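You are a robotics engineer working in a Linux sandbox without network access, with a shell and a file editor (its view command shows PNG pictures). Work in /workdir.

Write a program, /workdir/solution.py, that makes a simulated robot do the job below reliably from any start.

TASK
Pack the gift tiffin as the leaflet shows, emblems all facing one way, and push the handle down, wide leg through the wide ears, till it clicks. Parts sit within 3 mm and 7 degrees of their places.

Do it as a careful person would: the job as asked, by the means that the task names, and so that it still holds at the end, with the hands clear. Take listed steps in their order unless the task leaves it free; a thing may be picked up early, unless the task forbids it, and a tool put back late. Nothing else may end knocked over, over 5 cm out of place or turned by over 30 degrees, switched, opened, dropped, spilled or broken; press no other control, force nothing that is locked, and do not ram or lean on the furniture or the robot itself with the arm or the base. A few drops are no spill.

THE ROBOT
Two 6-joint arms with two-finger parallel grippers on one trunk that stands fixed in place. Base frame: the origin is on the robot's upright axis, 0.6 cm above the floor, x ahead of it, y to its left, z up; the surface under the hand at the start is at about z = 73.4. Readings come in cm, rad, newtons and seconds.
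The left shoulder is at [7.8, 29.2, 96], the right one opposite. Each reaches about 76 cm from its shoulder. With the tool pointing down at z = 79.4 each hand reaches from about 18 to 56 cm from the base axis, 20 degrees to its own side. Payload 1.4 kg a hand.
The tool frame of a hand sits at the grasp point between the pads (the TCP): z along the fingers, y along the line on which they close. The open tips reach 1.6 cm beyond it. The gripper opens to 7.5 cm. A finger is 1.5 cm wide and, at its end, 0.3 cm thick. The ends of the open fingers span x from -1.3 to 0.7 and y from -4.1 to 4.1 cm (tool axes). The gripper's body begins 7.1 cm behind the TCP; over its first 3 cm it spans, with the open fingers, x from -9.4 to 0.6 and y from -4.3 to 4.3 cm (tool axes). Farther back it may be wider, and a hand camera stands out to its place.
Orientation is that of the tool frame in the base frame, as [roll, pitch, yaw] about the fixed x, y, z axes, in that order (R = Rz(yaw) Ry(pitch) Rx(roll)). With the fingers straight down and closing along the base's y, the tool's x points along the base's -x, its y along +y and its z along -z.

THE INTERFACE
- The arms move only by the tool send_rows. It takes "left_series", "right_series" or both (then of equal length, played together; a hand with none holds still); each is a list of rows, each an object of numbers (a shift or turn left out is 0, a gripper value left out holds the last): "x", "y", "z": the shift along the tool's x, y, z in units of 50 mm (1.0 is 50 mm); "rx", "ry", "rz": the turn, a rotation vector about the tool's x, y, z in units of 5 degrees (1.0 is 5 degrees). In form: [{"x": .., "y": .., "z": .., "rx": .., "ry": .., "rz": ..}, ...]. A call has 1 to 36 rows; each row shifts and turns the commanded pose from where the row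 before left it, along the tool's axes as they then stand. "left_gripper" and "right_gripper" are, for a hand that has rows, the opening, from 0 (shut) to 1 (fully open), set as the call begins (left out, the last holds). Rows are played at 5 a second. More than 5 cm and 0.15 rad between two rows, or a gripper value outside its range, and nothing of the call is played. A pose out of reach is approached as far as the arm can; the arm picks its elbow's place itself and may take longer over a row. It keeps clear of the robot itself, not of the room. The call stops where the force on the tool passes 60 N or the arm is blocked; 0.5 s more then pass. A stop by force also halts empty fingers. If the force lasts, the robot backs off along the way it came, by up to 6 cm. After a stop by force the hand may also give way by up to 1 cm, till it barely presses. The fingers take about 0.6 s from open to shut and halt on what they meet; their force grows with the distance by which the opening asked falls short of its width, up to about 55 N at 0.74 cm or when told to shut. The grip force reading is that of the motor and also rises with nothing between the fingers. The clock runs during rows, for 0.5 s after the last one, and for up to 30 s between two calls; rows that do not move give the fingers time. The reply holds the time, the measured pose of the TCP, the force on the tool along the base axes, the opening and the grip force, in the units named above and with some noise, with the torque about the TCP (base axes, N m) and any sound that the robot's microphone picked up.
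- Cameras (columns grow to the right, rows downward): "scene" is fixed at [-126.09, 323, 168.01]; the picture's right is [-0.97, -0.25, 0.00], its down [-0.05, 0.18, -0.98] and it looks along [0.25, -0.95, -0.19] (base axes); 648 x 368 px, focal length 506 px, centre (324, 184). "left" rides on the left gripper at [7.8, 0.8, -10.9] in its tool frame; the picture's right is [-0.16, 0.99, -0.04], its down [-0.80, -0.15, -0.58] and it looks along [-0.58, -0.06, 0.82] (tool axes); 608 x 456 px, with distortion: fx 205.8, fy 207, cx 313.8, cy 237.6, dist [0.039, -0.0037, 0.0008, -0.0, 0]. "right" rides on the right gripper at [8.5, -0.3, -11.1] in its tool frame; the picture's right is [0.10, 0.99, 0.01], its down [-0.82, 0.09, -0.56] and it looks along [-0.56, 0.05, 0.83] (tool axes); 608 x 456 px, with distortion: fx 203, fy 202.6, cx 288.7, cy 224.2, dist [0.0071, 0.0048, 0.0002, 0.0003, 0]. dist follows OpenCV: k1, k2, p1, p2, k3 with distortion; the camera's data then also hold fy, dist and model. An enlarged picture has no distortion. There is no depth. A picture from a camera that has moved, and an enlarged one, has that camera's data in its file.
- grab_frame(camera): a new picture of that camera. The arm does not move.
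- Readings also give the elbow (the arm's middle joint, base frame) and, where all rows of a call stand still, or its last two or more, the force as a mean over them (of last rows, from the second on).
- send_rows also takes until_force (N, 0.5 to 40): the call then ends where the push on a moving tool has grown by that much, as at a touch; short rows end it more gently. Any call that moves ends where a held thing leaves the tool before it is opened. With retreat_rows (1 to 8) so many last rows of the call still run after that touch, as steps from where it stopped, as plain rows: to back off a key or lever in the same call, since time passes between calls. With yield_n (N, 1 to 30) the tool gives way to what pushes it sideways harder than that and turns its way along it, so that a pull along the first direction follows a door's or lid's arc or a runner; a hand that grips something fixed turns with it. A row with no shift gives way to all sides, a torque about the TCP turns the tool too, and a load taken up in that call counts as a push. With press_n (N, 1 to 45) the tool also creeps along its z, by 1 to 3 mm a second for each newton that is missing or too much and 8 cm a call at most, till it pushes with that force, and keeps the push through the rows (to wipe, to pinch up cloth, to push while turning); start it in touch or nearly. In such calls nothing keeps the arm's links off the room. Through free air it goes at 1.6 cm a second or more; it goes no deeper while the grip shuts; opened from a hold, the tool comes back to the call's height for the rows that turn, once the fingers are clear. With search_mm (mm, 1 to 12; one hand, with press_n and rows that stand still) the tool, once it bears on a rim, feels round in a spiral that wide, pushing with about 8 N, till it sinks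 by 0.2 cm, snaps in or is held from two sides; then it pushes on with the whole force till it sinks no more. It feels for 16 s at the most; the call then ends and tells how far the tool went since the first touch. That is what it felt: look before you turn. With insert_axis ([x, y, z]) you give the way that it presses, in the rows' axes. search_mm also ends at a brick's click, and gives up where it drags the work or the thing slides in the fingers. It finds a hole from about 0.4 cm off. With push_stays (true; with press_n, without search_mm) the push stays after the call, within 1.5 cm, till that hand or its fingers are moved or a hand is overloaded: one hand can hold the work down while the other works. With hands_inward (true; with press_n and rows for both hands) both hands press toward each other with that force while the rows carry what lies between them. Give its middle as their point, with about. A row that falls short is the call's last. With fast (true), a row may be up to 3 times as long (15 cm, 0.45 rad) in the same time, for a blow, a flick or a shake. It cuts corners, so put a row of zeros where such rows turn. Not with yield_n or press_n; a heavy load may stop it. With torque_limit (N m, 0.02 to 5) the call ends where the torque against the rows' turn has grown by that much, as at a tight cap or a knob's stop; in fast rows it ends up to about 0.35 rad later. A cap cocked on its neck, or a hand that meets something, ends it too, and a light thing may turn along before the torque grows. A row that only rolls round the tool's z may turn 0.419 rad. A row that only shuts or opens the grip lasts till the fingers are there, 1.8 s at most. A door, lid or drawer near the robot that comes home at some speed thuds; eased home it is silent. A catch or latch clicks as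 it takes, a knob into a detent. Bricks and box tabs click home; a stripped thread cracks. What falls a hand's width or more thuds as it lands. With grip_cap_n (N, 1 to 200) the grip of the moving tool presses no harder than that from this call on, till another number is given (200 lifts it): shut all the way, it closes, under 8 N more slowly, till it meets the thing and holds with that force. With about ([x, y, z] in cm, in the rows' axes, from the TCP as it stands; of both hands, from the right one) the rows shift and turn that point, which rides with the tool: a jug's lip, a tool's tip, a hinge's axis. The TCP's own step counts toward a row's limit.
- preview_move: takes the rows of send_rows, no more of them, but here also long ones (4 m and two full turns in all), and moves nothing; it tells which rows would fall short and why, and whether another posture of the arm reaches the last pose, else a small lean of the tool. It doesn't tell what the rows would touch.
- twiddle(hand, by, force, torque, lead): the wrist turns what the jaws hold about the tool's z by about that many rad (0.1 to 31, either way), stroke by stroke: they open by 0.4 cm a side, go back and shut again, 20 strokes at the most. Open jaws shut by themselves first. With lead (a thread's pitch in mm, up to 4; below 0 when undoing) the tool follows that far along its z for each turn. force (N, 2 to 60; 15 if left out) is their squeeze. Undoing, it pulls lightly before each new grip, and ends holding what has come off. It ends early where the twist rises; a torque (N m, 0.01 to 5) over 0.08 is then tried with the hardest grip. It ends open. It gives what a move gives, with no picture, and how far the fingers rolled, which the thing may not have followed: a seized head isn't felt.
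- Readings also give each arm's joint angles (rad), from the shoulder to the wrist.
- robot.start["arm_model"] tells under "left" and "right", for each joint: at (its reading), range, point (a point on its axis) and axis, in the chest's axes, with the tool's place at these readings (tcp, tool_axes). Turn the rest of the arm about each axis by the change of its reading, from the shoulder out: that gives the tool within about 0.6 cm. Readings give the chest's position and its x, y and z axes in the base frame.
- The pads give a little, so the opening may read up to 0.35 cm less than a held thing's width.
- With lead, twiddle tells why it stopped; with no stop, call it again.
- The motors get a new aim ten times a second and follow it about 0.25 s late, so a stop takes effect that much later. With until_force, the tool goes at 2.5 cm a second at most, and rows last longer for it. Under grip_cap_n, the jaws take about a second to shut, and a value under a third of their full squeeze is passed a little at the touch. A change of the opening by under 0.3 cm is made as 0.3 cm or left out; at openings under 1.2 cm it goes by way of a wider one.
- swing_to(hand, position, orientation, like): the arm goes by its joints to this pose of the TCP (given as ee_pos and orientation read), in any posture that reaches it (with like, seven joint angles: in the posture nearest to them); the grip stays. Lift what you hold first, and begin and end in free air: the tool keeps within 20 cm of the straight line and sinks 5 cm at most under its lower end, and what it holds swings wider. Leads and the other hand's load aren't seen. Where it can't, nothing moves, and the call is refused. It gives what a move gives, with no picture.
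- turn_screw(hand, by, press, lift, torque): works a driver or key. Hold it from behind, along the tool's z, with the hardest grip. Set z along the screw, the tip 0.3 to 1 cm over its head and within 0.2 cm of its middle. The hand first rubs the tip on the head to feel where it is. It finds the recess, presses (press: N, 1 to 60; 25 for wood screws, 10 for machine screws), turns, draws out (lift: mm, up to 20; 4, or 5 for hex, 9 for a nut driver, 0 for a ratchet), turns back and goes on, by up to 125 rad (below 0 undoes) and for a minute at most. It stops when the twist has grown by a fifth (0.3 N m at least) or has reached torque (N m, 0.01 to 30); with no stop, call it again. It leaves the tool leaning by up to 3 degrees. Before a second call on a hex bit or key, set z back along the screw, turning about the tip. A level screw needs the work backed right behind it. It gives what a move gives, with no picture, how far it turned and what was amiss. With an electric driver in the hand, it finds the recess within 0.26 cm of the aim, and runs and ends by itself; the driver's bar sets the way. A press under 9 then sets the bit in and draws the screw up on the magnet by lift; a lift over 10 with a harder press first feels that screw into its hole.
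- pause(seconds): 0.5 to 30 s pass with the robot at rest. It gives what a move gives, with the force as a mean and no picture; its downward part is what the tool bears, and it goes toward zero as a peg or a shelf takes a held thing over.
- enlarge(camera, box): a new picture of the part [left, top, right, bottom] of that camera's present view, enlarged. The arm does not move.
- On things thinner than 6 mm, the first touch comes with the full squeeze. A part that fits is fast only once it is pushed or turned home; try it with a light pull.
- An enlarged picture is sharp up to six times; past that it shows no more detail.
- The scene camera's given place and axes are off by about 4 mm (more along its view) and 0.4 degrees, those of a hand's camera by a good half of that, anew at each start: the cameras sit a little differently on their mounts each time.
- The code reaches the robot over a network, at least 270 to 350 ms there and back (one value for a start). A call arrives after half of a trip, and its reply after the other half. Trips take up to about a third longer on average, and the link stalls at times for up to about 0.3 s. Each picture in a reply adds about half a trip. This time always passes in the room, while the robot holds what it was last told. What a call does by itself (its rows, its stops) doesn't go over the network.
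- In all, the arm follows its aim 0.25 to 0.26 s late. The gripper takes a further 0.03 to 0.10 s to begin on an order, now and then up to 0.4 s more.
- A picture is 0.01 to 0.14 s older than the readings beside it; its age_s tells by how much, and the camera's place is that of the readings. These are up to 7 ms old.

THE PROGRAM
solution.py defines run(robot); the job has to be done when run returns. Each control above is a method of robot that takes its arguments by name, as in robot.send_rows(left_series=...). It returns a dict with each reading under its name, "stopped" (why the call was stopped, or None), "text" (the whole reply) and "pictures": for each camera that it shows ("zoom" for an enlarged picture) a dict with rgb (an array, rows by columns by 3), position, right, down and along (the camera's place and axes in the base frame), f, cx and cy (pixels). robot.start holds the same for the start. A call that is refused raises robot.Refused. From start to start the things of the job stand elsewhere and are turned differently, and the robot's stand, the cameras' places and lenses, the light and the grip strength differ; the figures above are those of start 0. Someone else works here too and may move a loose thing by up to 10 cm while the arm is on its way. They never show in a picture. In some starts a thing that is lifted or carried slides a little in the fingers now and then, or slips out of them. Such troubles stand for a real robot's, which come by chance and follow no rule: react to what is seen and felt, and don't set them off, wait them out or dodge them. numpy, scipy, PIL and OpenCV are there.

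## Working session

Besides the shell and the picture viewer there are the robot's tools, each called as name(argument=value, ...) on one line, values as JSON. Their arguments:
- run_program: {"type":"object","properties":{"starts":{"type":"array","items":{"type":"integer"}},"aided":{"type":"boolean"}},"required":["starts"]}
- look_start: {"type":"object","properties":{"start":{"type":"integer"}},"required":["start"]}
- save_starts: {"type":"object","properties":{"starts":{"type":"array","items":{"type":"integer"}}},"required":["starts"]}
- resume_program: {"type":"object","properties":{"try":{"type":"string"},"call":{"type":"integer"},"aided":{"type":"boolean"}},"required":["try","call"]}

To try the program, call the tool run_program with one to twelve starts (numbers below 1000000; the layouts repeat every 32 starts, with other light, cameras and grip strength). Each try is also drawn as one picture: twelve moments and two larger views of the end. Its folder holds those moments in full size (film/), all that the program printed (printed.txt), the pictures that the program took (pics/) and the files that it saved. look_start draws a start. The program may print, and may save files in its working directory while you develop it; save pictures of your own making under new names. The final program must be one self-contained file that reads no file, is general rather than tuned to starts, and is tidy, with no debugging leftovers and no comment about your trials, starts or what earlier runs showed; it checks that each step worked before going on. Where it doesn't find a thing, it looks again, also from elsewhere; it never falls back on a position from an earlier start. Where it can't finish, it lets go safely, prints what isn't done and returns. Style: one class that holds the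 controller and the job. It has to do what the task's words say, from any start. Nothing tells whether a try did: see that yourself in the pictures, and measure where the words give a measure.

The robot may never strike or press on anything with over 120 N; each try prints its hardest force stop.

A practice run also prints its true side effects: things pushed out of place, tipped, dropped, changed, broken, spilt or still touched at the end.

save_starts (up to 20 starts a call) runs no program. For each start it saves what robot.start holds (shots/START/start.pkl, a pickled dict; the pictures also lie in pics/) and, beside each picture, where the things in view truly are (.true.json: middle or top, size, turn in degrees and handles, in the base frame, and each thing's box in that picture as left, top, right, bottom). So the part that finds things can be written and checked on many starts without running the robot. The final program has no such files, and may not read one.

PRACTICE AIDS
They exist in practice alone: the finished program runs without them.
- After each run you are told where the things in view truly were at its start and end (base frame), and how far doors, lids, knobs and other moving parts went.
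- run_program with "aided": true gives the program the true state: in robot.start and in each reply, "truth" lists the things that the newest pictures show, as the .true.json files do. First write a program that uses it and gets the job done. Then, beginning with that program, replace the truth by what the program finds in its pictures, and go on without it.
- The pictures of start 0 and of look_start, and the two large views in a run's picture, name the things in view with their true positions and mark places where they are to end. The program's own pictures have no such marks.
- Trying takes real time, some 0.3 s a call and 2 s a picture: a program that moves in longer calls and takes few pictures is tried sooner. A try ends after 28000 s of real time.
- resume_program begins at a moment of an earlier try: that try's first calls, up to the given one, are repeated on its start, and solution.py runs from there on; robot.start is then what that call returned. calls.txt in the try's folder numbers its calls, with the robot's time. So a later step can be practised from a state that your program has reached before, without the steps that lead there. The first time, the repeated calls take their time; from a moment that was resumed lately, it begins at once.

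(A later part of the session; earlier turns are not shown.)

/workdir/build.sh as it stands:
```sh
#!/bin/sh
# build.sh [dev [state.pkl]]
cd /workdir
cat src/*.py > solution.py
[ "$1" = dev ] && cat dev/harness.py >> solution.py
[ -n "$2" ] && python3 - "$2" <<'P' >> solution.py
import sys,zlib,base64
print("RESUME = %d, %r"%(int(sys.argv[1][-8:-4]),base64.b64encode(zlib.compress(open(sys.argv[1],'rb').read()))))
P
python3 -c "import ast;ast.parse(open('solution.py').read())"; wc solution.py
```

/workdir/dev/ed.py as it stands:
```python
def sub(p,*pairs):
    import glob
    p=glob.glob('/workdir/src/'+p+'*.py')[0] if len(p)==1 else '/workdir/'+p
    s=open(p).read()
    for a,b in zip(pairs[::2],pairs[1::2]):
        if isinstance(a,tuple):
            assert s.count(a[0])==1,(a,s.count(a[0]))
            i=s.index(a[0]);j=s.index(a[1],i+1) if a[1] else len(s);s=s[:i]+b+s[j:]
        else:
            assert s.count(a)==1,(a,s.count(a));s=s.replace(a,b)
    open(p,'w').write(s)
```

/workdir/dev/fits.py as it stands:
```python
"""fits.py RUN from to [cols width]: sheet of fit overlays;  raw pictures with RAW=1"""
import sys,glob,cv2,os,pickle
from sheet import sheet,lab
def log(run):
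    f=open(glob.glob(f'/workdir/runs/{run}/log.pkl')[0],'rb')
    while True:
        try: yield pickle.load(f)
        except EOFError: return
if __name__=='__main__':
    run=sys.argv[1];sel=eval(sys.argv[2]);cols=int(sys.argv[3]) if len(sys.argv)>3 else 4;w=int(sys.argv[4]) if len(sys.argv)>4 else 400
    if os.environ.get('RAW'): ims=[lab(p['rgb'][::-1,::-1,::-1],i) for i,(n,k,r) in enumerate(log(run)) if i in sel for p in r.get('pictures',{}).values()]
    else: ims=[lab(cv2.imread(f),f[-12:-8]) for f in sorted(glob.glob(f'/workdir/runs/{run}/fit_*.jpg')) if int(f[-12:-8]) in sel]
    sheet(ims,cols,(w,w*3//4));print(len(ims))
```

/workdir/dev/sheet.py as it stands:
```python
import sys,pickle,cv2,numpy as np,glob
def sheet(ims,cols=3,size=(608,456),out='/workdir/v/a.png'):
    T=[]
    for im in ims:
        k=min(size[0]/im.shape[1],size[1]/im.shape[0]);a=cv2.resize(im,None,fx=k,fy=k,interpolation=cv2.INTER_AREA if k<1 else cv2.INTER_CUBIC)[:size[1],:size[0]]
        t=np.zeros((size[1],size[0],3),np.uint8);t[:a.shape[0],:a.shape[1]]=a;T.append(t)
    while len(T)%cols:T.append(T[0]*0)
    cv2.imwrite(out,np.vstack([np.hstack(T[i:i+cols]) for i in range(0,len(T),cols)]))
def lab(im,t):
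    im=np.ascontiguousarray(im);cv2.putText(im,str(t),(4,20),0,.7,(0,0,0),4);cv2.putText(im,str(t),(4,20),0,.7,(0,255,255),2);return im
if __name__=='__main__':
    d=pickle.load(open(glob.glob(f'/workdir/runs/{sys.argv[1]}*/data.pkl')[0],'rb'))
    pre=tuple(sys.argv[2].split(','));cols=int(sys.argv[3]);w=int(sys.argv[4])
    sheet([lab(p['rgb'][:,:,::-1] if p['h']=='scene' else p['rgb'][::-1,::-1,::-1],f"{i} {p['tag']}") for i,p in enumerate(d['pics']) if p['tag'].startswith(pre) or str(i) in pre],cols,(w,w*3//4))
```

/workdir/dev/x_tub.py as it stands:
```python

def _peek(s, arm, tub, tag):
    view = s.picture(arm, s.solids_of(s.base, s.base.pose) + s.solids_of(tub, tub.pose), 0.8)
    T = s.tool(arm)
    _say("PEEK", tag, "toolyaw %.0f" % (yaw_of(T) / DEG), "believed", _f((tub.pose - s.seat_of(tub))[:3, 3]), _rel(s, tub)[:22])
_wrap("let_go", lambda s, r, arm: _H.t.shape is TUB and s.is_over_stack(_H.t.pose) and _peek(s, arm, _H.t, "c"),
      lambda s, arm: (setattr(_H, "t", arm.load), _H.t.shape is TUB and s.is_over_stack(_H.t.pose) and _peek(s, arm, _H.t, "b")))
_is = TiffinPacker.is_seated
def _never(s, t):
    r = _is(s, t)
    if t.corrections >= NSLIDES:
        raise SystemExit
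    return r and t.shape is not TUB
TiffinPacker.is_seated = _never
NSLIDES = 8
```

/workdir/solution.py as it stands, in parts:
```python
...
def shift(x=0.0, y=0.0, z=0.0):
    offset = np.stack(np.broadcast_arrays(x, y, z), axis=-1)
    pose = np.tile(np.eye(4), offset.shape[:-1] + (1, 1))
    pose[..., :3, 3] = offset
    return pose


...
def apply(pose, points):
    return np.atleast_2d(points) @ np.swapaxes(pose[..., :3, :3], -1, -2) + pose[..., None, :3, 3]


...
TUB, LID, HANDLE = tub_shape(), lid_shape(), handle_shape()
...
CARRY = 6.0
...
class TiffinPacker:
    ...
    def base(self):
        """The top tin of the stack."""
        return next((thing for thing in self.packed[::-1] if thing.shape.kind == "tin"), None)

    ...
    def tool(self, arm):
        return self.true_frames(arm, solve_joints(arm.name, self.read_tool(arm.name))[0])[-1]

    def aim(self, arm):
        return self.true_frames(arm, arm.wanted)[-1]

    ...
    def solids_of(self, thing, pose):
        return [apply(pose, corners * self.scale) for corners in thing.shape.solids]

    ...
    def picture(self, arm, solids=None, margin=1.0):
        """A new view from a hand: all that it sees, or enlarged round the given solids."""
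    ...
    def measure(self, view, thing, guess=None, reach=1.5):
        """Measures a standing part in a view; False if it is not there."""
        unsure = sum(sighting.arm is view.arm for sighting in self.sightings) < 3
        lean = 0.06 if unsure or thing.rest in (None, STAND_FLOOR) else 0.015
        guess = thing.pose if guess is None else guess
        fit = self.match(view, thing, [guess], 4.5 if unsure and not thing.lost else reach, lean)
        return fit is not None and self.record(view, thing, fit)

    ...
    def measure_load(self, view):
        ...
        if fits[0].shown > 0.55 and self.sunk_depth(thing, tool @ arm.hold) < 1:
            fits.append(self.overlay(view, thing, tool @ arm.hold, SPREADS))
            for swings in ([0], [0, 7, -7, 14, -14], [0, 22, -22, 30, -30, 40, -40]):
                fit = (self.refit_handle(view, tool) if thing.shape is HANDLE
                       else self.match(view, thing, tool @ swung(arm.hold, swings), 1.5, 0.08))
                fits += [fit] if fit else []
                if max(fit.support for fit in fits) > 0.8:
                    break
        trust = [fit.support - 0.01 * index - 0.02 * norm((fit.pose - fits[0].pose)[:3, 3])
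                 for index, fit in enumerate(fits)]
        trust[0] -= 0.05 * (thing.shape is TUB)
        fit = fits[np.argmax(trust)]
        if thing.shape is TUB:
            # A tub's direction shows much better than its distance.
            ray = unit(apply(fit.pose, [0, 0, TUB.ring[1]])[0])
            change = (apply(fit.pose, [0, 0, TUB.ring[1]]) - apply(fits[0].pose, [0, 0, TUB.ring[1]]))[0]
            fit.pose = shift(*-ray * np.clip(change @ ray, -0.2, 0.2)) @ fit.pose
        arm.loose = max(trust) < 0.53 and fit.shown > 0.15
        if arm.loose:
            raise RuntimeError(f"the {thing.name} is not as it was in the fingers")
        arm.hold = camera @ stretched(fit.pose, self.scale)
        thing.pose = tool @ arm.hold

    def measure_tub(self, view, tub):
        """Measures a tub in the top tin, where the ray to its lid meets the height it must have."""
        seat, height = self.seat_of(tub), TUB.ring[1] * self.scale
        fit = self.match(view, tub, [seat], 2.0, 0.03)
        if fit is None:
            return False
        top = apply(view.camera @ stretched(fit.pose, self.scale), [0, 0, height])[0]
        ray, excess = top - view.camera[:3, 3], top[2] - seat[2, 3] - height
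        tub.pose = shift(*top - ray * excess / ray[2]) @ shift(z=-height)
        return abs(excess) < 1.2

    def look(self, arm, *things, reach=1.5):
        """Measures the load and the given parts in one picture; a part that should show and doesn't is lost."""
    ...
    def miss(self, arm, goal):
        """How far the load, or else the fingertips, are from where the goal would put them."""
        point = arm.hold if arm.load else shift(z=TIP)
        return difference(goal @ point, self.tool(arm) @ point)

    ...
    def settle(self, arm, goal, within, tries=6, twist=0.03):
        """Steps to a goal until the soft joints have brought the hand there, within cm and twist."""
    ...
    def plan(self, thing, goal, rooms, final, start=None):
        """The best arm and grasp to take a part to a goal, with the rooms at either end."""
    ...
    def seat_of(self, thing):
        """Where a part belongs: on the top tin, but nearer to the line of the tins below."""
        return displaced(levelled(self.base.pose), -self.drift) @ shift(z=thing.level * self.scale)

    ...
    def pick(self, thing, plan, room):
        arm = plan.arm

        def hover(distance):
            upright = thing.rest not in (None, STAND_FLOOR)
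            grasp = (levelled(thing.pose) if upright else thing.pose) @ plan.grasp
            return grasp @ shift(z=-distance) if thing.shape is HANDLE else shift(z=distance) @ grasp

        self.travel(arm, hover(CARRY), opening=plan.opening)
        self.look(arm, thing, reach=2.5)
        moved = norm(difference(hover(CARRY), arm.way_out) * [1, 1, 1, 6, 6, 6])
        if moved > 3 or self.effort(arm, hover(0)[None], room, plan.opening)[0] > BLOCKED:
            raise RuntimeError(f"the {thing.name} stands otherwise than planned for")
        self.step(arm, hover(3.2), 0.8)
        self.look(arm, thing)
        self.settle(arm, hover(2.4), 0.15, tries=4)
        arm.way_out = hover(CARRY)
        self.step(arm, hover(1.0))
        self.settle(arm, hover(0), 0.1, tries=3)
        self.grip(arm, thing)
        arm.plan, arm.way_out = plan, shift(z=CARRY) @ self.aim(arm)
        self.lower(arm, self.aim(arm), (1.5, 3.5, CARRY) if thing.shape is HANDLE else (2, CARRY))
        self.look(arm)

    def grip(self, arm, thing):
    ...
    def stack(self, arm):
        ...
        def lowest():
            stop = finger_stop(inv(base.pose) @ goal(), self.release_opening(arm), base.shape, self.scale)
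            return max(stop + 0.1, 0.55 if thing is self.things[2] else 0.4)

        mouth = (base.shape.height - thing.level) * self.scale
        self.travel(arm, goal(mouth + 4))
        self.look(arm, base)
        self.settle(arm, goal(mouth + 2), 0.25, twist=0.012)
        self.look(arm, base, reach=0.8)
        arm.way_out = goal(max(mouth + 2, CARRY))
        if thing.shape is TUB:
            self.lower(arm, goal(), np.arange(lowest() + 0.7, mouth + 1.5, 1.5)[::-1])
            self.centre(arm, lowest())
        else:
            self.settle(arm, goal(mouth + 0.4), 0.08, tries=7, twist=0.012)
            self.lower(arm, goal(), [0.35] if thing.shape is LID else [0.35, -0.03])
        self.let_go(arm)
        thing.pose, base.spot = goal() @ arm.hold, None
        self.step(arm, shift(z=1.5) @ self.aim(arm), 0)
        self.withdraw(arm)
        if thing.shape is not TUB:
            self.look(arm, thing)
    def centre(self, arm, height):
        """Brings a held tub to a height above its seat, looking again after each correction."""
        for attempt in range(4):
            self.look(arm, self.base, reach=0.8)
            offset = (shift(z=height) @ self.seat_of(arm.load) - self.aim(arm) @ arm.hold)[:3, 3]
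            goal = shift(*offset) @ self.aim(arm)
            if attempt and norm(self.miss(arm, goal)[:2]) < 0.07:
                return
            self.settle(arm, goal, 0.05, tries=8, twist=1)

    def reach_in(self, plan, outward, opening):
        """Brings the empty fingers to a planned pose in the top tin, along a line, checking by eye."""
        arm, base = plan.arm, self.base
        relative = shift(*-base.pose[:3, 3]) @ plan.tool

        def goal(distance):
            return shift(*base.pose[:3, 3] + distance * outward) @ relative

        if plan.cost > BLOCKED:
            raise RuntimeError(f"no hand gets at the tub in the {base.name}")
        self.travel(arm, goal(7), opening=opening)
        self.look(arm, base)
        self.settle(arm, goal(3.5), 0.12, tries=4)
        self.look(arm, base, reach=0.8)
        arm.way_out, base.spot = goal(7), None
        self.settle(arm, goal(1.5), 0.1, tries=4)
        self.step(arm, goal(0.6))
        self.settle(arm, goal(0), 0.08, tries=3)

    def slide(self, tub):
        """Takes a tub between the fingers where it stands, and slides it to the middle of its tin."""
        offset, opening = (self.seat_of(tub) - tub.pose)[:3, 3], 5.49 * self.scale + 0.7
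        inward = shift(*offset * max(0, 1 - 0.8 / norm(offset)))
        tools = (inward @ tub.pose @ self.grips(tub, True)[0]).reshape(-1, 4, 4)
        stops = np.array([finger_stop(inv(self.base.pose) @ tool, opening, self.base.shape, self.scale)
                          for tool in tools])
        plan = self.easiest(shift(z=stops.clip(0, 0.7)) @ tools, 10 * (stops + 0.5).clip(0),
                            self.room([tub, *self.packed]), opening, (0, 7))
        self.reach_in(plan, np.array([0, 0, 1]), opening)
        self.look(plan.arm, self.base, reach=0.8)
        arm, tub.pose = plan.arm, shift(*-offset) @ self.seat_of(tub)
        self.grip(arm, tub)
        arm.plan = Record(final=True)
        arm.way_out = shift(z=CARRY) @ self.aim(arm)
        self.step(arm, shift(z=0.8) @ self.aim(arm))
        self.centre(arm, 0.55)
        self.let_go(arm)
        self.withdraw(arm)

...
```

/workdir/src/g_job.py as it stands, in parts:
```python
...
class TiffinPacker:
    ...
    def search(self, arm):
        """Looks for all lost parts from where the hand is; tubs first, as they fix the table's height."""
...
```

```bash
cd /workdir/dev && cat > relerr.py <<'E'
import sys,glob,re,os,numpy as np
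from fits import log
D={}
for d in sorted(sum([glob.glob('/workdir/runs/'+a) for a in sys.argv[1:]],[])):
    run=os.path.basename(d);L=open(d+'/trace.txt').read().split('\n');n0=0
    if not os.path.exists(d+'/state_0002.pkl'): n0=min(int(f[-8:-4]) for f in glob.glob(d+'/state_*.pkl'))
    cams={n+n0:np.array(r['pictures']['zoom']['along']) for n,(name,k,r) in enumerate(log(run)) if 'zoom' in r.get('pictures',{})}
    cnt={}
    for a,b in zip(L,L[1:]):
        m=re.search(r'^ *(\d+).* load (.*?) sup.*ERR\[(.*?)\]',a);k=re.search(r'^ *(\d+).* see . (.*?) sup.*ERR\[(.*?)\]',b)
        if m and k and m.group(1)==k.group(1):
            e=np.array(m.group(3).split(),float)-np.array(k.group(3).split(),float)
            u=cams[int(m.group(1))][:2];u=u/np.linalg.norm(u)
            cnt[m.group(2)]=cnt.get(m.group(2),0)+1
            D.setdefault((m.group(2),min(cnt[m.group(2)],4)),[]).append([e[:2]@u,e[0]*-u[1]+e[1]*u[0],e[2]])
for k,v in sorted(D.items()):
    v=np.array(v);print('%-18s %d n%2d'%(*k,len(v)),'median',np.median(v,0).round(2),'sd',v.std(0).round(2))
E
python3 relerr.py "031*" "030*" "029*" "028*" 2>&1 | tail -40
```

```text
cheese tub         1 n 8 median [ 0.01 -0.04  0.02] sd [0.11 0.06 0.13]
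cheese tub         2 n 8 median [0.05 0.02 0.06] sd [0.04 0.05 0.09]
cheese tub         3 n 8 median [ 0.02 -0.01  0.03] sd [0.05 0.06 0.06]
first choco tub    1 n 8 median [ 0.01 -0.01  0.06] sd [0.11 0.06 0.05]
first choco tub    2 n 8 median [-0.01 -0.02  0.08] sd [0.06 0.06 0.05]
first choco tub    3 n 8 median [-0.03 -0.02  0.06] sd [0.04 0.04 0.06]
handle             1 n 8 median [ 0.03 -0.06  0.05] sd [0.08 0.08 0.09]
handle             2 n 8 median [ 0.03 -0.06  0.05] sd [0.1  0.06 0.08]
jam tub            1 n 8 median [ 0.03 -0.03  0.06] sd [0.06 0.05 0.06]
jam tub            2 n 8 median [ 0.04 -0.04  0.03] sd [0.06 0.03 0.06]
jam tub            3 n 8 median [ 0.   -0.04  0.05] sd [0.07 0.02 0.06]
lid                1 n 8 median [0.1  0.01 0.03] sd [0.09 0.05 0.07]
lid                2 n 8 median [ 0.04 -0.02  0.08] sd [0.09 0.02 0.07]
red tin            1 n 8 median [ 0.04 -0.03 -0.05] sd [0.06 0.07 0.08]
red tin            2 n 8 median [ 0.05 -0.01 -0.02] sd [0.09 0.07 0.11]
second choco tub   1 n 8 median [-0.06  0.08  0.08] sd [0.21 0.08 0.11]
second choco tub   2 n 8 median [ 0.   -0.01  0.06] sd [0.15 0.07 0.1 ]
second choco tub   3 n 8 median [-0.02  0.02  0.11] sd [0.16 0.06 0.12]
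yellow tin         1 n 8 median [0.07 0.03 0.02] sd [0.07 0.1  0.06]
yellow tin         2 n 8 median [ 0.04  0.05 -0.04] sd [0.06 0.08 0.08]
```

```bash
cd /workdir && for s in 31 18 29; do echo $s; grep -A70 "PICK second choco" runs/031_start$s/trace.txt | grep " see \| load " | head -11 | sed -E 's/ lead [0-9-]+//; s/mf .* t7[0-9.]+//; s/second choco tub/c2/; s/ y-?[0-9.]+ l/ l/' | cut -c1-150; done
```

```text
31
  92  186   see l c2 sup 0.98 sh 1.00 #2 [54.40 20.26 73.37] l0.0  ERR[-1.20 -0.54 0.22]
  94  188   see l c2 sup 0.98 sh 1.00 #2 [54.39 20.15 73.35] l0.0  ERR[-1.21 -0.65 0.20]
 101  201   load c2 sup 0.99 sh 0.73 [54.55 20.16 79.21] l0.5 moved [0.00 -0.00 -0.00 -0.00 -0.00 0.00] w5.30 ERR[-1.24 -0.75 0.25] tilt 1
 103  205   load c2 sup 0.96 sh 0.72 [41.10 19.94 84.84] l0.5 moved [0.00 0.00 -0.00 -0.00 -0.00 0.00] w5.30 ERR[-1.19 -0.46 0.18]
 103  205   see l deep tin sup 0.81 sh 0.83 #10 [41.34 19.89 73.34] l0.2  ERR[-1.06 -0.60 0.08] dyaw -0.4
 105  208   load c2 sup 0.97 sh 0.73 [41.49 19.89 83.00] l0.2 moved [-0.00 -0.00 -0.00 -0.00 -0.00 0.00] w5.30 ERR[-1.21 -0.40 0.15]
 105  208   see l deep tin sup 0.80 sh 0.83 #10 [41.36 19.96 73.26] l0.1  ERR[-1.04 -0.53 0.00] dyaw -0.4
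 109  214   load c2 sup 0.80 sh 0.83 [41.41 19.97 78.00] l0.3 moved [-0.00 0.00 0.00 -0.00 0.00 -0.00] w5.30 ERR[-1.19 -0.42 0.14]
 109  214   see l deep tin sup 0.83 sh 0.85 #10 [41.40 20.02 73.27] l0.1  ERR[-0.99 -0.48 0.02] dyaw -0.4
 115  226   see l deep tin sup 0.91 sh 1.00 #11 [41.41 19.99 73.34] l0.0  ERR[-0.99 -0.51 0.09] dyaw -0.7
 117  231   see l deep tin sup 0.88 sh 1.00 #11 [41.45 20.01 73.29] l0.1  ERR[-0.95 -0.48 0.04] dyaw -0.5
18
  92  211   see r c2 sup 0.85 sh 1.00 #6 [38.34 -15.85 74.10] l0.0  ERR[0.44 0.04 -0.27]
  94  214   see r c2 sup 0.97 sh 1.00 #6 [38.31 -15.83 74.12] l0.0  ERR[0.41 0.07 -0.24]
 101  227   load c2 sup 0.83 sh 0.72 [38.45 -15.16 79.66] l0.8 moved [-0.42 0.09 0.46 -0.60 -0.27 0.22] w5.04 ERR[0.77 0.73 -0.51]
 103  231   load c2 sup 0.86 sh 0.73 [38.71 -5.01 85.54] l3.1 moved [0.13 -0.03 -0.07 -0.05 -2.55 0.03] w5.04 ERR[0.86 0.32 -0.53] tilt 1
 103  231   see r deep tin sup 0.83 sh 0.74 #10 [38.92 -5.06 74.07] l0.1  ERR[0.43 0.04 -0.32] dyaw 0.1
 105  234   load c2 sup 0.96 sh 0.73 [38.87 -4.97 83.49] l0.4 moved [-0.00 0.00 0.00 -0.00 0.00 0.00] w5.04 ERR[0.78 0.23 -0.48] tilt 2
 105  234   see r deep tin sup 0.87 sh 0.76 #10 [38.94 -5.08 74.08] l0.1  ERR[0.45 0.02 -0.31] dyaw 0.1
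 109  240   load c2 sup 0.87 sh 0.76 [38.85 -5.12 78.82] l0.9 moved [-0.00 -0.00 -0.00 0.00 -0.00 0.00] w5.04 ERR[0.77 0.19 -0.54] tilt 3
 109  240   see r deep tin sup 0.91 sh 0.83 #10 [39.00 -5.17 74.09] l0.1  ERR[0.50 -0.07 -0.31] dyaw 0.0
 115  253   see r deep tin sup 0.89 sh 0.75 #11 [38.84 -5.12 74.10] l0.0  ERR[0.34 -0.02 -0.29] dyaw 0.2
 117  260   see r deep tin sup 0.92 sh 0.94 #11 [38.97 -5.16 74.15] l0.1  ERR[0.47 -0.07 -0.24] dyaw 0.0
29
  95  213   see l c2 sup 0.98 sh 1.00 #2 [31.71 27.25 74.16] l0.0  ERR[0.31 -0.45 0.02]
  97  216   see l c2 sup 0.99 sh 1.00 #2 [31.69 27.27 74.13] l0.0  ERR[0.29 -0.43 -0.00]
 104  229   load c2 sup 0.99 sh 0.72 [31.87 27.16 80.13] l0.1 moved [-0.39 0.03 0.02 0.01 -0.00 -0.00] w5.41 ERR[0.37 -0.44 -0.11]
 106  236   load c2 sup 0.98 sh 0.70 [29.01 48.59 85.67] l0.6 moved [0.00 -0.00 0.00 0.00 0.00 0.00] w5.41 ERR[0.49 -0.40 -0.06] tilt 1
 106  236   see l deep tin sup 0.88 sh 0.76 #11 [28.71 49.01 74.06] l0.2  ERR[0.52 -0.30 -0.15] dyaw -1.0
 108  239   load c2 sup 0.99 sh 0.72 [28.63 48.80 83.71] l0.4 moved [-0.00 -0.00 0.00 0.00 -0.00 -0.00] w5.41 ERR[0.54 -0.30 -0.12]
 108  239   see l deep tin sup 0.89 sh 0.79 #11 [28.75 49.04 74.04] l0.2  ERR[0.55 -0.27 -0.17] dyaw -1.0
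 112  246   load c2 sup 0.89 sh 0.79 [28.78 49.03 78.92] l0.3 moved [0.00 0.00 0.00 0.00 0.00 -0.00] w5.41 ERR[0.59 -0.27 -0.01]
 112  246   see l deep tin sup 0.90 sh 0.86 #11 [28.77 49.04 74.07] l0.2  ERR[0.58 -0.27 -0.15] dyaw -1.0
 123  266   see l deep tin sup 0.86 sh 0.98 #12 [28.87 48.86 74.14] l0.0  ERR[0.67 -0.44 -0.07] dyaw -1.2
 125  275   see l yellow tin sup 0.88 sh 0.95 #7 [43.38 43.08 74.03] l0.0  ERR[0.68 -0.52 -0.14] dyaw -0.4
```

```bash
cd /workdir/dev && python3 - <<'E'
from ed import sub
sub('g',
('''        trust = [fit.support - 0.01 * index''','''        arm.loose = max(trust)'''),
'''        caution = 0.035 if thing.shape is TUB else 0.01
        trust = [fit.support - caution * index - 0.02 * norm((fit.pose - fits[0].pose)[:3, 3])
                 for index, fit in enumerate(fits)]
        fit = fits[np.argmax(trust)]
''',
'''            self.centre(arm, lowest())
''',
'''            self.look(arm, base, reach=0.8)
            self.centre(arm, lowest())
''',
('''        for attempt in range(4):
            self.look(arm, self.base, reach=0.8)''','''    def reach_in(self'''),
'''        for attempt in range(3):
            offset = (shift(z=height) @ self.seat_of(arm.load) - self.aim(arm) @ arm.hold)[:3, 3]
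            goal = shift(*offset) @ self.aim(arm)
            if attempt and norm(self.miss(arm, goal)[:2]) < 0.07:
                return
            self.settle(arm, goal, 0.05, tries=8, twist=1)
            self.measure_base(arm)

''',
'''        self.look(plan.arm, self.base, reach=0.8)
        arm, tub.pose = plan.arm, shift(*-offset) @ self.seat_of(tub)
        self.grip(arm, tub)
        arm.plan = Record(final=True)
        arm.way_out = shift(z=CARRY) @ self.aim(arm)
''',
'''        arm = plan.arm
        self.grip(arm, tub)
        arm.plan, arm.way_out = Record(final=True), shift(z=CARRY) @ self.aim(arm)
        self.measure_base(arm)
        hold = inv(self.tool(arm)) @ shift(*-offset) @ self.seat_of(tub)
        arm.hold = shift(y=-apply(hold, TUB.middle)[0, 1]) @ hold
''',
'''    def measure_tub(self''',
'''    def measure_base(self, arm):
        self.measure(self.picture(arm, self.solids_of(self.base, self.base.pose)), self.base, reach=0.8)

    def measure_tub(self''')
E
cd /workdir; ./build.sh dev runs/031_start31/state_0090.pkl && cat dev/x_tub.py >> solution.py
```

```text
  1934  11721 127641 solution.py
```

resume_program(try="031_start31", call=90, aided=true)

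```text
start 31: the program ran to its end; ended at 592 s after 238 calls; force stops 0; side effects: none; picture: runs/034_start31/film.png
truly, at the start (base frame, cm): deep tiffin tin middle [42.4, 20.5, 77.0], turned -137.0 degrees; choco cookie tub middle [34.7, 32.0, 74.7], turned 25.0 degrees; choco cookie tub middle [55.6, 20.8, 74.7], turned 152.0 degrees; yellow tiffin tin middle [29.6, 46.1, 75.6], turned 50.0 degrees; cheese cookie tub middle [45.0, 6.1, 74.7], turned -75.0 degrees; red tiffin tin middle [42.9, 65.3, 75.6], turned -110.0 degrees; jam cookie tub middle [52.3, -7.8, 74.7], turned -127.0 degrees; tiffin lid middle [48.0, 39.4, 74.7], turned -50.0 degrees; tiffin handle middle [67.5, 10.7, 82.4], turned -99.0 degrees
truly, at the end (base frame, cm): deep tiffin tin middle [42.4, 20.5, 77.0], turned -137.0 degrees; choco cookie tub middle [42.4, 20.6, 75.2], turned 10.0 degrees; choco cookie tub middle [42.5, 20.4, 78.3], turned 149.0 degrees; yellow tiffin tin middle [29.6, 46.1, 75.6], turned 50.0 degrees; cheese cookie tub middle [45.0, 6.1, 74.7], turned -75.0 degrees; red tiffin tin middle [42.9, 65.3, 75.6], turned -110.0 degrees; jam cookie tub middle [52.3, -7.8, 74.7], turned -127.0 degrees; tiffin lid middle [48.0, 39.4, 74.7], turned -50.0 degrees; tiffin handle middle [67.5, 10.7, 82.4], turned -99.0 degrees; handle stand middle [67.2, 10.7, 75.2], turned -99.0 degrees
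```

```bash
cd /workdir && grep "PEEK\|SEATED\|RAISE" runs/034_start31/trace.txt | cut -c1-100
```

```text
 118  227   PEEK b toolyaw 158 believed [0.02 0.04 0.50] TRUE[0.1 0.0] dz0.5 y2
 120  230   PEEK c toolyaw 158 believed [0.02 0.04 0.50] TRUE[0.0 0.0] dz0.1 y2
 124  238  SEATED second choco tub [0.01 -0.06 0.00] yaw 137.7 lean 0.0 TRUE[0.0 0.0] dz0.1 y286 t0
 138  260   PEEK b toolyaw 136 believed [-0.04 -0.03 0.54] TRUE[0.0 -0.1] dz0.6 y
 140  263   PEEK c toolyaw 136 believed [-0.04 -0.03 0.54] TRUE[0.0 -0.1] dz0.1 y
 143  269  SEATED second choco tub [-0.07 -0.05 0.00] yaw 137.4 lean 0.0 TRUE[0.0 -0.1] dz0.1 y286 t
 163  303   PEEK b toolyaw -180 believed [-0.00 0.03 0.53] TRUE[0.1 0.0] dz0.6 y2
 165  306   PEEK c toolyaw -180 believed [-0.00 0.03 0.53] TRUE[0.1 0.0] dz0.1 y2
 168  314  SEATED second choco tub [0.07 -0.05 0.00] yaw 137.6 lean 0.0 TRUE[0.1 0.0] dz0.1 y285 t0
 189  347   PEEK b toolyaw 150 believed [0.03 0.05 0.60] TRUE[0.1 0.0] dz0.6 y2
 191  350   PEEK c toolyaw 150 believed [0.03 0.05 0.60] TRUE[0.0 0.1] dz0.1 y2
 194  357  SEATED second choco tub [-0.01 0.09 0.00] yaw 137.5 lean 0.0 TRUE[0.0 0.1] dz0.1 y286 t0
 224  406   PEEK b toolyaw 165 believed [0.01 -0.06 0.50] TRUE[0.3 -0.1] dz0.5 y
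 226  409   PEEK c toolyaw 165 believed [0.01 -0.06 0.50] TRUE[0.2 -0.1] dz0.1 y
 229  416  SEATED second choco tub [0.15 -0.13 0.00] yaw 137.6 lean 0.0 TRUE[0.2 -0.1] dz0.1 y286 t0
 252  453   PEEK b toolyaw 136 believed [-0.02 -0.02 0.57] TRUE[0.1 -0.1] dz0.6 y
 254  457   PEEK c toolyaw 136 believed [-0.02 -0.02 0.57] TRUE[0.1 -0.1] dz0.1 y
 257  463  SEATED second choco tub [0.03 -0.08 0.00] yaw 137.5 lean 0.0 TRUE[0.1 -0.1] dz0.1 y286 t0
 275  492   PEEK b toolyaw 106 believed [-0.05 -0.03 0.49] TRUE[0.0 -0.1] dz0.5 y
 277  496   PEEK c toolyaw 106 believed [-0.05 -0.03 0.49] TRUE[-0.1 -0.1] dz0.1 
 280  503  SEATED second choco tub [-0.13 -0.07 0.00] yaw 137.6 lean 0.0 TRUE[-0.1 -0.1] dz0.1 y285 
 295  530   PEEK b toolyaw -149 believed [0.02 -0.00 0.62] TRUE[0.0 0.0] dz0.7 y2
 297  533   PEEK c toolyaw -149 believed [0.02 -0.00 0.62] TRUE[0.2 0.0] dz0.1 y2
 300  542  SEATED second choco tub [0.14 -0.00 0.00] yaw 137.5 lean 0.0 TRUE[0.2 0.0] dz0.1 y286 t0
 323  581   PEEK b toolyaw 165 believed [-0.01 0.00 0.60] TRUE[0.0 0.0] dz0.7 y2
 325  584   PEEK c toolyaw 165 believed [-0.01 0.00 0.60] TRUE[0.1 -0.1] dz0.1 y
 328  591  SEATED second choco tub [0.08 -0.13 0.00] yaw 137.5 lean 0.0 TRUE[0.1 -0.1] dz0.1 y286 t0
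```

```bash
cd /workdir/dev && python3 - <<'E'
from ed import sub
sub('g','min(0.16 + 0.02 * thing.corrections, 0.25)','min(0.15 + 0.02 * thing.corrections, 0.24)')
E
cd /workdir; ./build.sh dev; cat dev/sum.sh
```

```text
 1933 11717 98956 solution.py
#!/bin/sh
# sum.sh RUNGLOB [pattern]
for d in runs/$1; do echo "== $d"; grep "${2:-SEATED\|RAISE\|!!\|NUDGE\|SLIDE\|SET_ASIDE}" $d/trace.txt | grep -v "heard: snap" | sed 's/  */ /g; s/ yaw [^ ]* lean 0.0 / /; s/choco //' | cut -c1-${W:-120}; done
```

run_program(starts=[32,33,34,35,36,37,38,39,40,41,42,43], aided=true)

```text
start 32: the program ran to its end; ended at 758 s after 343 calls; force stops 0; side effects: none; picture: runs/035_start32/film.png
truly, at the start (base frame, cm): deep tiffin tin middle [44.9, 11.5, 77.2], turned -83.0 degrees; choco cookie tub middle [45.3, -6.3, 75.0], turned -150.0 degrees; choco cookie tub middle [48.6, -25.1, 75.0], turned -126.0 degrees; yellow tiffin tin middle [52.6, 61.6, 75.8], turned 147.0 degrees; cheese cookie tub middle [62.3, 20.3, 75.0], turned -90.0 degrees; red tiffin tin middle [37.1, 44.8, 75.8], turned 34.0 degrees; jam cookie tub middle [38.2, 28.2, 75.0], turned -88.0 degrees; tiffin lid middle [53.4, 41.3, 74.9], turned -103.0 degrees; tiffin handle middle [66.5, -5.1, 82.6], turned -94.0 degrees
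truly, at the end (base frame, cm): deep tiffin tin middle [42.6, 7.2, 77.2], turned -44.0 degrees; choco cookie tub middle [42.7, 7.2, 75.4], turned -136.0 degrees; choco cookie tub middle [42.6, 7.2, 78.5], turned -79.0 degrees; yellow tiffin tin middle [42.5, 7.1, 82.7], turned -44.0 degrees; cheese cookie tub middle [42.6, 7.2, 82.6], turned -104.0 degrees; red tiffin tin middle [42.5, 7.1, 86.9], turned -44.0 degrees; jam cookie tub middle [42.4, 7.0, 86.8], turned -123.0 degrees; tiffin lid middle [42.5, 7.1, 90.2], turned -147.0 degrees; tiffin handle middle [42.6, 7.2, 87.0], turned -44.0 degrees
FOUND dee[43 11]-83/52 fir[44 -7] sec[47 -25] yel[51 62]147/25 che[61 20] red[36 45]34/52 jam[37 28] lid[52 41] han[65 -5]-94/81 calls 36 mf 50/21
The tiffin is packed.

start 33: the program ran to its end; ended at 910 s after 424 calls; force stops 0; side effects: none; picture: runs/035_start33/film.png
truly, at the start (base frame, cm): deep tiffin tin middle [34.6, 22.2, 78.5], turned -25.0 degrees; choco cookie tub middle [34.0, -2.8, 76.4], turned 168.0 degrees; choco cookie tub middle [51.0, 12.0, 76.4], turned -50.0 degrees; yellow tiffin tin middle [31.9, 37.8, 77.2], turned -46.0 degrees; cheese cookie tub middle [40.1, -18.3, 76.4], turned 124.0 degrees; red tiffin tin middle [29.4, 52.6, 77.2], turned -118.0 degrees; jam cookie tub middle [60.7, -2.0, 76.4], turned -87.0 degrees; tiffin lid middle [44.4, 50.8, 76.3], turned 76.0 degrees; tiffin handle middle [50.4, -6.5, 83.9], turned -82.0 degrees; handle stand middle [50.7, -6.5, 76.8], turned -82.0 degrees
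truly, at the end (base frame, cm): deep tiffin tin middle [33.1, 10.2, 78.5], turned -63.0 degrees; choco cookie tub middle [33.1, 10.2, 76.8], turned 175.0 degrees; choco cookie tub middle [33.1, 10.1, 79.9], turned -63.0 degrees; yellow tiffin tin middle [33.0, 10.2, 84.0], turned -64.0 degrees; cheese cookie tub middle [33.0, 10.2, 83.9], turned 171.0 degrees; red tiffin tin middle [33.0, 10.2, 88.2], turned -63.0 degrees; jam cookie tub middle [33.1, 10.2, 88.1], turned -101.0 degrees; tiffin lid middle [32.9, 10.2, 91.5], turned 13.0 degrees; tiffin handle middle [33.1, 10.2, 88.2], turned -63.0 degrees; leaflet middle [67.0, 52.8, 88.6], turned -83.0 degrees
FOUND dee[33 22]-25/42 fir[33 -3] sec[50 12] yel[31 38]-46/47 che[39 -19] red[28 53]-118/41 jam[60 -2] lid[43 51] han[49 -6]-81/83 calls 54 mf 50/21
Trouble: the yellow tin is not where it was
Trouble: the yellow tin is not as it was in the fingers
The tiffin is packed.

start 34: the program ran to its end; ended at 770 s after 373 calls; force stops 0; side effects: none; picture: runs/035_start34/film.png
truly, at the start (base frame, cm): deep tiffin tin middle [29.3, 27.6, 77.3], turned -121.0 degrees; choco cookie tub middle [39.6, -18.9, 75.1], turned -100.0 degrees; choco cookie tub middle [56.3, 28.9, 75.1], turned -154.0 degrees; yellow tiffin tin middle [26.6, 45.5, 76.0], turned 82.0 degrees; cheese cookie tub middle [41.3, -4.5, 75.1], turned 63.0 degrees; red tiffin tin middle [27.9, 70.4, 76.0], turned -94.0 degrees; jam cookie tub middle [40.0, 14.0, 75.1], turned 64.0 degrees; tiffin lid middle [42.3, 45.1, 75.1], turned 115.0 degrees; tiffin handle middle [56.0, 12.4, 82.7], turned -84.0 degrees; handle stand middle [56.3, 12.4, 75.6], turned -84.0 degrees
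truly, at the end (base frame, cm): deep tiffin tin middle [29.3, 27.6, 77.3], turned -121.0 degrees; choco cookie tub middle [29.3, 27.6, 78.7], turned -87.0 degrees; choco cookie tub middle [29.3, 27.6, 75.6], turned 163.0 degrees; yellow tiffin tin middle [29.2, 27.6, 82.9], turned -121.0 degrees; cheese cookie tub middle [29.2, 27.6, 82.8], turned 121.0 degrees; red tiffin tin middle [29.1, 27.6, 87.1], turned -121.0 degrees; jam cookie tub middle [29.3, 27.5, 87.0], turned 52.0 degrees; tiffin lid middle [29.2, 27.6, 90.4], turned 61.0 degrees; tiffin handle middle [29.3, 27.6, 87.1], turned -121.0 degrees; leaflet middle [61.4, 65.4, 86.9], turned -85.0 degrees
FOUND dee[30 28]-121/42 fir[56 29] sec[40 -18] yel[27 46]82/46 che[41 -4] red[28 70]-94/39 jam[40 15] lid[42 45] han[56 13]-84/64 calls 35 mf 28/18
The tiffin is packed.

start 35: the program ran to its end; ended at 864 s after 404 calls; force stops 0; side effects: none; picture: runs/035_start35/film.png
truly, at the start (base frame, cm): deep tiffin tin middle [52.0, 35.3, 77.2], turned 114.0 degrees; choco cookie tub middle [35.9, 29.3, 75.1], turned -75.0 degrees; choco cookie tub middle [48.1, -1.7, 75.1], turned -33.0 degrees; yellow tiffin tin middle [37.9, 54.4, 75.9], turned -8.0 degrees; cheese cookie tub middle [40.1, -8.1, 75.1], turned 117.0 degrees; red tiffin tin middle [53.9, 54.2, 75.9], turned -158.0 degrees; jam cookie tub middle [55.2, 11.6, 75.1], turned 115.0 degrees; tiffin lid middle [36.6, 69.6, 75.1], turned -139.0 degrees; tiffin handle middle [60.2, -4.1, 82.5], turned -50.0 degrees; handle stand middle [60.5, -3.9, 75.6], turned -50.0 degrees
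truly, at the end (base frame, cm): deep tiffin tin middle [38.4, 11.3, 77.2], turned -7.0 degrees; choco cookie tub middle [38.4, 11.4, 75.6], turned -102.0 degrees; choco cookie tub middle [38.4, 11.5, 78.5], turned -10.0 degrees; yellow tiffin tin middle [38.3, 11.2, 82.6], turned -7.0 degrees; cheese cookie tub middle [38.4, 11.2, 82.5], turned 131.0 degrees; red tiffin tin middle [38.3, 11.3, 86.7], turned -9.0 degrees; jam cookie tub middle [38.2, 11.1, 86.6], turned 118.0 degrees; tiffin lid middle [38.2, 11.2, 89.9], turned 143.0 degrees; tiffin handle middle [38.4, 11.3, 86.7], turned -8.0 degrees
FOUND dee[53 35]114/43 fir[36 29] sec[48 -2] yel[39 55]-8/49 che[40 -8] red[54 54]-158/38 jam[56 12] lid[37 70] han[61 -4]-50/90 calls 34 mf 42/21
The tiffin is packed.

start 36: the program ran to its end; ended at 789 s after 386 calls; force stops 0; side effects: none; picture: runs/035_start36/film.png
truly, at the start (base frame, cm): deep tiffin tin middle [52.7, 40.7, 78.5], turned -92.0 degrees; choco cookie tub middle [50.2, 18.2, 76.4], turned 82.0 degrees; choco cookie tub middle [36.0, 24.0, 76.4], turned -30.0 degrees; yellow tiffin tin middle [30.1, 54.9, 77.2], turned 118.0 degrees; cheese cookie tub middle [48.6, 26.4, 76.4], turned 36.0 degrees; red tiffin tin middle [47.4, 66.3, 77.2], turned 130.0 degrees; jam cookie tub middle [54.3, 2.4, 76.4], turned 179.0 degrees; tiffin lid middle [22.0, 77.1, 76.4], turned -103.0 degrees; tiffin handle middle [69.9, 16.8, 83.8], turned -69.0 degrees
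truly, at the end (base frame, cm): deep tiffin tin middle [36.5, 35.6, 78.5], turned -24.0 degrees; choco cookie tub middle [36.6, 35.6, 76.9], turned 108.0 degrees; choco cookie tub middle [36.5, 35.6, 79.8], turned -21.0 degrees; yellow tiffin tin middle [36.4, 35.6, 83.9], turned -25.0 degrees; cheese cookie tub middle [36.4, 35.6, 83.8], turned 35.0 degrees; red tiffin tin middle [36.4, 35.6, 88.0], turned -25.0 degrees; jam cookie tub middle [36.3, 35.6, 87.9], turned -142.0 degrees; tiffin lid middle [36.4, 35.6, 91.2], turned -166.0 degrees; tiffin handle middle [36.5, 35.6, 88.0], turned -26.0 degrees
FOUND dee[53 42]-91/34 fir[50 19] sec[36 25] yel[29 56]118/22 che[48 27] red[47 68]130/45 jam[54 3] lid[21 79] han[70 18]-68/108 calls 35 mf 39/21
Trouble: the left hand stopped: stopped in row 7 (left hand): the held thing left the tool; the commanded pose is now the measured one
The tiffin is packed.

start 37: the program ran to its end; ended at 714 s after 328 calls; force stops 0; side effects: none; picture: runs/035_start37/film.png
truly, at the start (base frame, cm): deep tiffin tin middle [40.5, 17.2, 78.0], turned 45.0 degrees; choco cookie tub middle [48.5, -5.8, 75.8], turned -88.0 degrees; yellow tiffin tin middle [30.1, 38.5, 76.7], turned 31.0 degrees; cheese cookie tub middle [55.0, -31.2, 75.8], turned -61.0 degrees; red tiffin tin middle [42.8, 54.9, 76.7], turned 100.0 degrees; jam cookie tub middle [35.2, 2.1, 75.8], turned 17.0 degrees; tiffin lid middle [26.5, 57.8, 75.8], turned -71.0 degrees; tiffin handle middle [64.2, -4.7, 83.4], turned -117.0 degrees
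truly, at the end (base frame, cm): deep tiffin tin middle [34.6, 12.5, 78.0], turned -63.0 degrees; choco cookie tub middle [34.6, 12.6, 76.3], turned -62.0 degrees; yellow tiffin tin middle [34.7, 12.4, 83.6], turned -63.0 degrees; red tiffin tin middle [34.6, 12.5, 87.8], turned -63.0 degrees; jam cookie tub middle [34.7, 12.5, 87.7], turned 5.0 degrees; tiffin lid middle [34.6, 12.6, 91.1], turned -166.0 degrees; tiffin handle middle [34.6, 12.5, 87.9], turned -64.0 degrees
FOUND dee[40 16]44/46 fir[48 -6] sec[62 17] yel[30 38]31/39 che[54 -32] red[43 54]100/43 jam[35 1] lid[27 57] han[64 -6]-117/40 calls 33 mf 31/20
The tiffin is packed.

start 38: the program ran to its end; ended at 914 s after 429 calls; force stops 0; side effects: none; picture: runs/035_start38/film.png
truly, at the start (base frame, cm): deep tiffin tin middle [53.8, 19.7, 77.5], turned -120.0 degrees; choco cookie tub middle [48.7, 2.2, 75.2], turned 20.0 degrees; choco cookie tub middle [39.7, -25.9, 75.2], turned -2.0 degrees; yellow tiffin tin middle [59.0, 36.6, 76.1], turned 0.0 degrees; cheese cookie tub middle [35.2, 4.7, 75.2], turned 11.0 degrees; red tiffin tin middle [47.1, 53.7, 76.1], turned 96.0 degrees; jam cookie tub middle [64.5, -15.7, 75.2], turned 168.0 degrees; tiffin lid middle [40.9, 25.9, 75.1], turned 166.0 degrees; tiffin handle middle [46.8, -14.1, 83.2], turned -127.0 degrees; handle stand middle [47.0, -14.3, 75.7], turned -127.0 degrees
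truly, at the end (base frame, cm): deep tiffin tin middle [36.6, -6.3, 77.5], turned -80.0 degrees; choco cookie tub middle [36.6, -6.3, 78.9], turned 0.0 degrees; yellow tiffin tin middle [36.6, -6.4, 83.3], turned -81.0 degrees; cheese cookie tub middle [36.7, -6.4, 83.2], turned 41.0 degrees; red tiffin tin middle [36.5, -6.3, 87.8], turned -81.0 degrees; jam cookie tub middle [36.5, -6.3, 87.7], turned -163.0 degrees; tiffin lid middle [36.4, -6.3, 91.2], turned 115.0 degrees; tiffin handle middle [36.6, -6.3, 87.8], turned -81.0 degrees
FOUND dee[52 20]-120/37 fir[38 -26] sec[47 2] yel[57 37]0/36 che[33 5] red[45 54]96/28 jam[62 -16] lid[39 26] han[45 -14]-127/33 calls 34 mf 61/21
Trouble: the second choco tub is not where it was
The tiffin is packed.

start 39: the program ran to its end; ended at 875 s after 397 calls; force stops 0; side effects: none; picture: runs/035_start39/film.png
truly, at the start (base frame, cm): deep tiffin tin middle [28.2, 13.9, 78.1], turned -134.0 degrees; choco cookie tub middle [51.6, 8.7, 75.8], turned 18.0 degrees; choco cookie tub middle [70.4, 10.3, 75.8], turned 48.0 degrees; yellow tiffin tin middle [46.6, 22.9, 76.7], turned 27.0 degrees; cheese cookie tub middle [29.6, -24.0, 75.8], turned 66.0 degrees; red tiffin tin middle [31.9, 52.6, 76.7], turned -53.0 degrees; jam cookie tub middle [40.5, 3.6, 75.8], turned -99.0 degrees; tiffin lid middle [22.0, 35.4, 75.7], turned 55.0 degrees; tiffin handle middle [42.8, -18.0, 83.7], turned -105.0 degrees; handle stand middle [43.1, -18.1, 76.3], turned -105.0 degrees
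truly, at the end (base frame, cm): deep tiffin tin middle [27.5, 0.0, 78.1], turned -65.0 degrees; choco cookie tub middle [27.4, 0.0, 79.5], turned -7.0 degrees; choco cookie tub middle [27.5, 0.0, 76.3], turned 4.0 degrees; yellow tiffin tin middle [27.5, -0.1, 83.9], turned -64.0 degrees; cheese cookie tub middle [27.4, 0.0, 83.8], turned 81.0 degrees; red tiffin tin middle [27.4, -0.1, 88.3], turned -64.0 degrees; jam cookie tub middle [27.3, -0.1, 88.2], turned -111.0 degrees; tiffin lid middle [27.3, -0.1, 91.8], turned -80.0 degrees; tiffin handle middle [27.5, 0.0, 88.4], turned -63.0 degrees; handle stand middle [43.2, -17.9, 76.3], turned -105.0 degrees
FOUND dee[28 13]-136/1 fir[70 10] sec[51 8] yel[46 22]27/44 che[29 -24] red[32 52]-53/50 jam[40 3] lid[22 35] han[42 -19]-105/111 calls 35 mf 39/18
The tiffin is packed.

start 40: the program ran to its end; ended at 988 s after 469 calls; force stops 0; side effects: none; picture: runs/035_start40/film.png
truly, at the start (base frame, cm): deep tiffin tin middle [41.9, 6.5, 77.8], turned 133.0 degrees; choco cookie tub middle [59.1, -0.8, 75.6], turned -10.0 degrees; choco cookie tub middle [48.9, -5.0, 75.6], turned 68.0 degrees; yellow tiffin tin middle [38.2, 48.8, 76.4], turned -178.0 degrees; cheese cookie tub middle [38.4, -7.7, 75.6], turned 96.0 degrees; red tiffin tin middle [35.0, 27.3, 76.4], turned -102.0 degrees; jam cookie tub middle [30.2, 4.6, 75.6], turned 10.0 degrees; tiffin lid middle [50.6, 25.3, 75.5], turned 145.0 degrees; tiffin handle middle [62.1, -15.8, 83.2], turned -137.0 degrees; handle stand middle [62.3, -16.0, 76.1], turned -137.0 degrees
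truly, at the end (base frame, cm): deep tiffin tin middle [42.4, 14.2, 77.8], turned -144.0 degrees; choco cookie tub middle [42.6, 14.2, 76.1], turned 32.0 degrees; choco cookie tub middle [42.5, 14.2, 79.1], turned 80.0 degrees; yellow tiffin tin middle [42.3, 14.2, 83.4], turned -144.0 degrees; cheese cookie tub middle [42.4, 14.2, 83.3], turned 118.0 degrees; red tiffin tin middle [42.3, 14.2, 87.6], turned -144.0 degrees; jam cookie tub middle [42.3, 14.3, 87.5], turned 32.0 degrees; tiffin lid middle [42.2, 14.2, 90.9], turned 137.0 degrees; tiffin handle middle [42.4, 14.2, 87.6], turned -144.0 degrees
FOUND dee[41 7]136/13 fir[58 0] sec[48 -4] yel[37 49]-177/39 che[38 -7] red[34 28]-101/39 jam[29 5] lid[49 26] han[61 -15]-137/96 calls 48 mf 42/19
The tiffin is packed.

start 41: the program ran to its end; ended at 861 s after 389 calls; force stops 0; side effects: none; picture: runs/035_start41/film.png
truly, at the start (base frame, cm): deep tiffin tin middle [57.0, 16.8, 78.5], turned 86.0 degrees; choco cookie tub middle [34.5, 15.4, 76.2], turned -90.0 degrees; choco cookie tub middle [53.6, -8.1, 76.2], turned -165.0 degrees; yellow tiffin tin middle [36.6, 32.3, 77.1], turned -69.0 degrees; cheese cookie tub middle [42.5, 5.3, 76.2], turned -75.0 degrees; red tiffin tin middle [33.9, 54.2, 77.1], turned 68.0 degrees; jam cookie tub middle [41.6, -7.0, 76.2], turned -27.0 degrees; tiffin lid middle [49.0, 48.4, 76.2], turned -148.0 degrees; tiffin handle middle [68.7, -7.7, 83.9], turned -100.0 degrees
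truly, at the end (base frame, cm): deep tiffin tin middle [46.8, 17.4, 78.5], turned -41.0 degrees; choco cookie tub middle [46.9, 17.3, 79.8], turned -140.0 degrees; choco cookie tub middle [46.8, 17.4, 76.7], turned -135.0 degrees; yellow tiffin tin middle [46.8, 17.3, 84.0], turned -41.0 degrees; cheese cookie tub middle [46.7, 17.3, 84.0], turned -67.0 degrees; red tiffin tin middle [46.8, 17.3, 88.3], turned -41.0 degrees; jam cookie tub middle [46.7, 17.3, 88.2], turned 0.0 degrees; tiffin lid middle [46.7, 17.3, 91.6], turned 160.0 degrees; tiffin handle middle [46.8, 17.4, 88.3], turned -42.0 degrees
FOUND dee[56 17]86/3 fir[53 -7] sec[34 16] yel[36 32]-69/37 che[42 6] red[33 54]68/30 jam[41 -6] lid[48 48] han[68 -7]-98/52 calls 45 mf 47/17
Trouble: the second choco tub is not where it was
The tiffin is packed.

start 42: the program ran to its end; ended at 906 s after 429 calls; force stops 0; side effects: none; picture: runs/035_start42/film.png
truly, at the start (base frame, cm): deep tiffin tin middle [53.8, 29.7, 77.3], turned -133.0 degrees; choco cookie tub middle [47.7, -12.6, 75.1], turned -177.0 degrees; choco cookie tub middle [38.7, 7.9, 75.1], turned -177.0 degrees; yellow tiffin tin middle [35.0, 50.5, 76.0], turned 119.0 degrees; cheese cookie tub middle [49.9, -1.7, 75.1], turned 107.0 degrees; red tiffin tin middle [48.2, 55.9, 76.0], turned 79.0 degrees; jam cookie tub middle [52.5, -26.5, 75.1], turned 134.0 degrees; tiffin lid middle [35.6, 68.5, 75.0], turned -125.0 degrees; tiffin handle middle [67.7, 7.8, 82.8], turned -44.0 degrees
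truly, at the end (base frame, cm): deep tiffin tin middle [38.7, 22.3, 77.3], turned -32.0 degrees; choco cookie tub middle [38.7, 22.3, 75.6], turned -146.0 degrees; choco cookie tub middle [38.5, 22.3, 78.7], turned -157.0 degrees; yellow tiffin tin middle [38.6, 22.3, 83.0], turned -32.0 degrees; cheese cookie tub middle [38.6, 22.3, 82.9], turned 126.0 degrees; red tiffin tin middle [38.6, 22.4, 87.3], turned -31.0 degrees; jam cookie tub middle [38.7, 22.4, 87.2], turned -165.0 degrees; tiffin lid middle [38.6, 22.4, 90.6], turned 164.0 degrees; tiffin handle middle [38.7, 22.3, 87.3], turned -32.0 degrees
FOUND dee[52 30]-133/46 fir[46 -13] sec[37 8] yel[34 51]119/50 che[48 -2] red[47 56]79/33 jam[51 -27] lid[34 69] han[67 8]-44/90 calls 35 mf 51/20
Trouble: the yellow tin is not where it was
The tiffin is packed.

start 43: the program ran to its end; ended at 804 s after 384 calls; force stops 0; side effects: none; picture: runs/035_start43/film.png
truly, at the start (base frame, cm): deep tiffin tin middle [57.2, 21.0, 76.8], turned 67.0 degrees; choco cookie tub middle [43.3, -3.9, 74.6], turned -134.0 degrees; choco cookie tub middle [42.7, -18.0, 74.6], turned 75.0 degrees; yellow tiffin tin middle [39.6, 8.8, 75.5], turned 88.0 degrees; cheese cookie tub middle [31.3, -22.2, 74.6], turned -151.0 degrees; red tiffin tin middle [61.5, 38.9, 75.5], turned 172.0 degrees; jam cookie tub middle [61.4, -5.7, 74.6], turned 105.0 degrees; tiffin lid middle [51.2, 52.4, 74.6], turned -87.0 degrees; tiffin handle middle [54.1, -20.4, 82.1], turned -105.0 degrees; handle stand middle [54.3, -20.5, 75.1], turned -105.0 degrees
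truly, at the end (base frame, cm): deep tiffin tin middle [33.8, -11.7, 76.8], turned 3.0 degrees; choco cookie tub middle [33.8, -11.7, 75.1], turned -146.0 degrees; choco cookie tub middle [33.9, -11.5, 78.1], turned 120.0 degrees; yellow tiffin tin middle [33.7, -11.8, 82.3], turned 3.0 degrees; red tiffin tin middle [33.8, -11.8, 86.4], turned 3.0 degrees; jam cookie tub middle [34.0, -11.8, 86.3], turned 113.0 degrees; tiffin lid middle [33.8, -11.9, 89.6], turned -172.0 degrees; tiffin handle middle [33.8, -11.7, 86.4], turned 3.0 degrees
FOUND dee[56 22]68/55 fir[42 -3] sec[42 -17] yel[38 9]89/52 che[30 -22] red[60 40]172/38 jam[60 -5] lid[50 53] han[54 -20]-105/78 calls 38 mf 47/20
The tiffin is packed.
```

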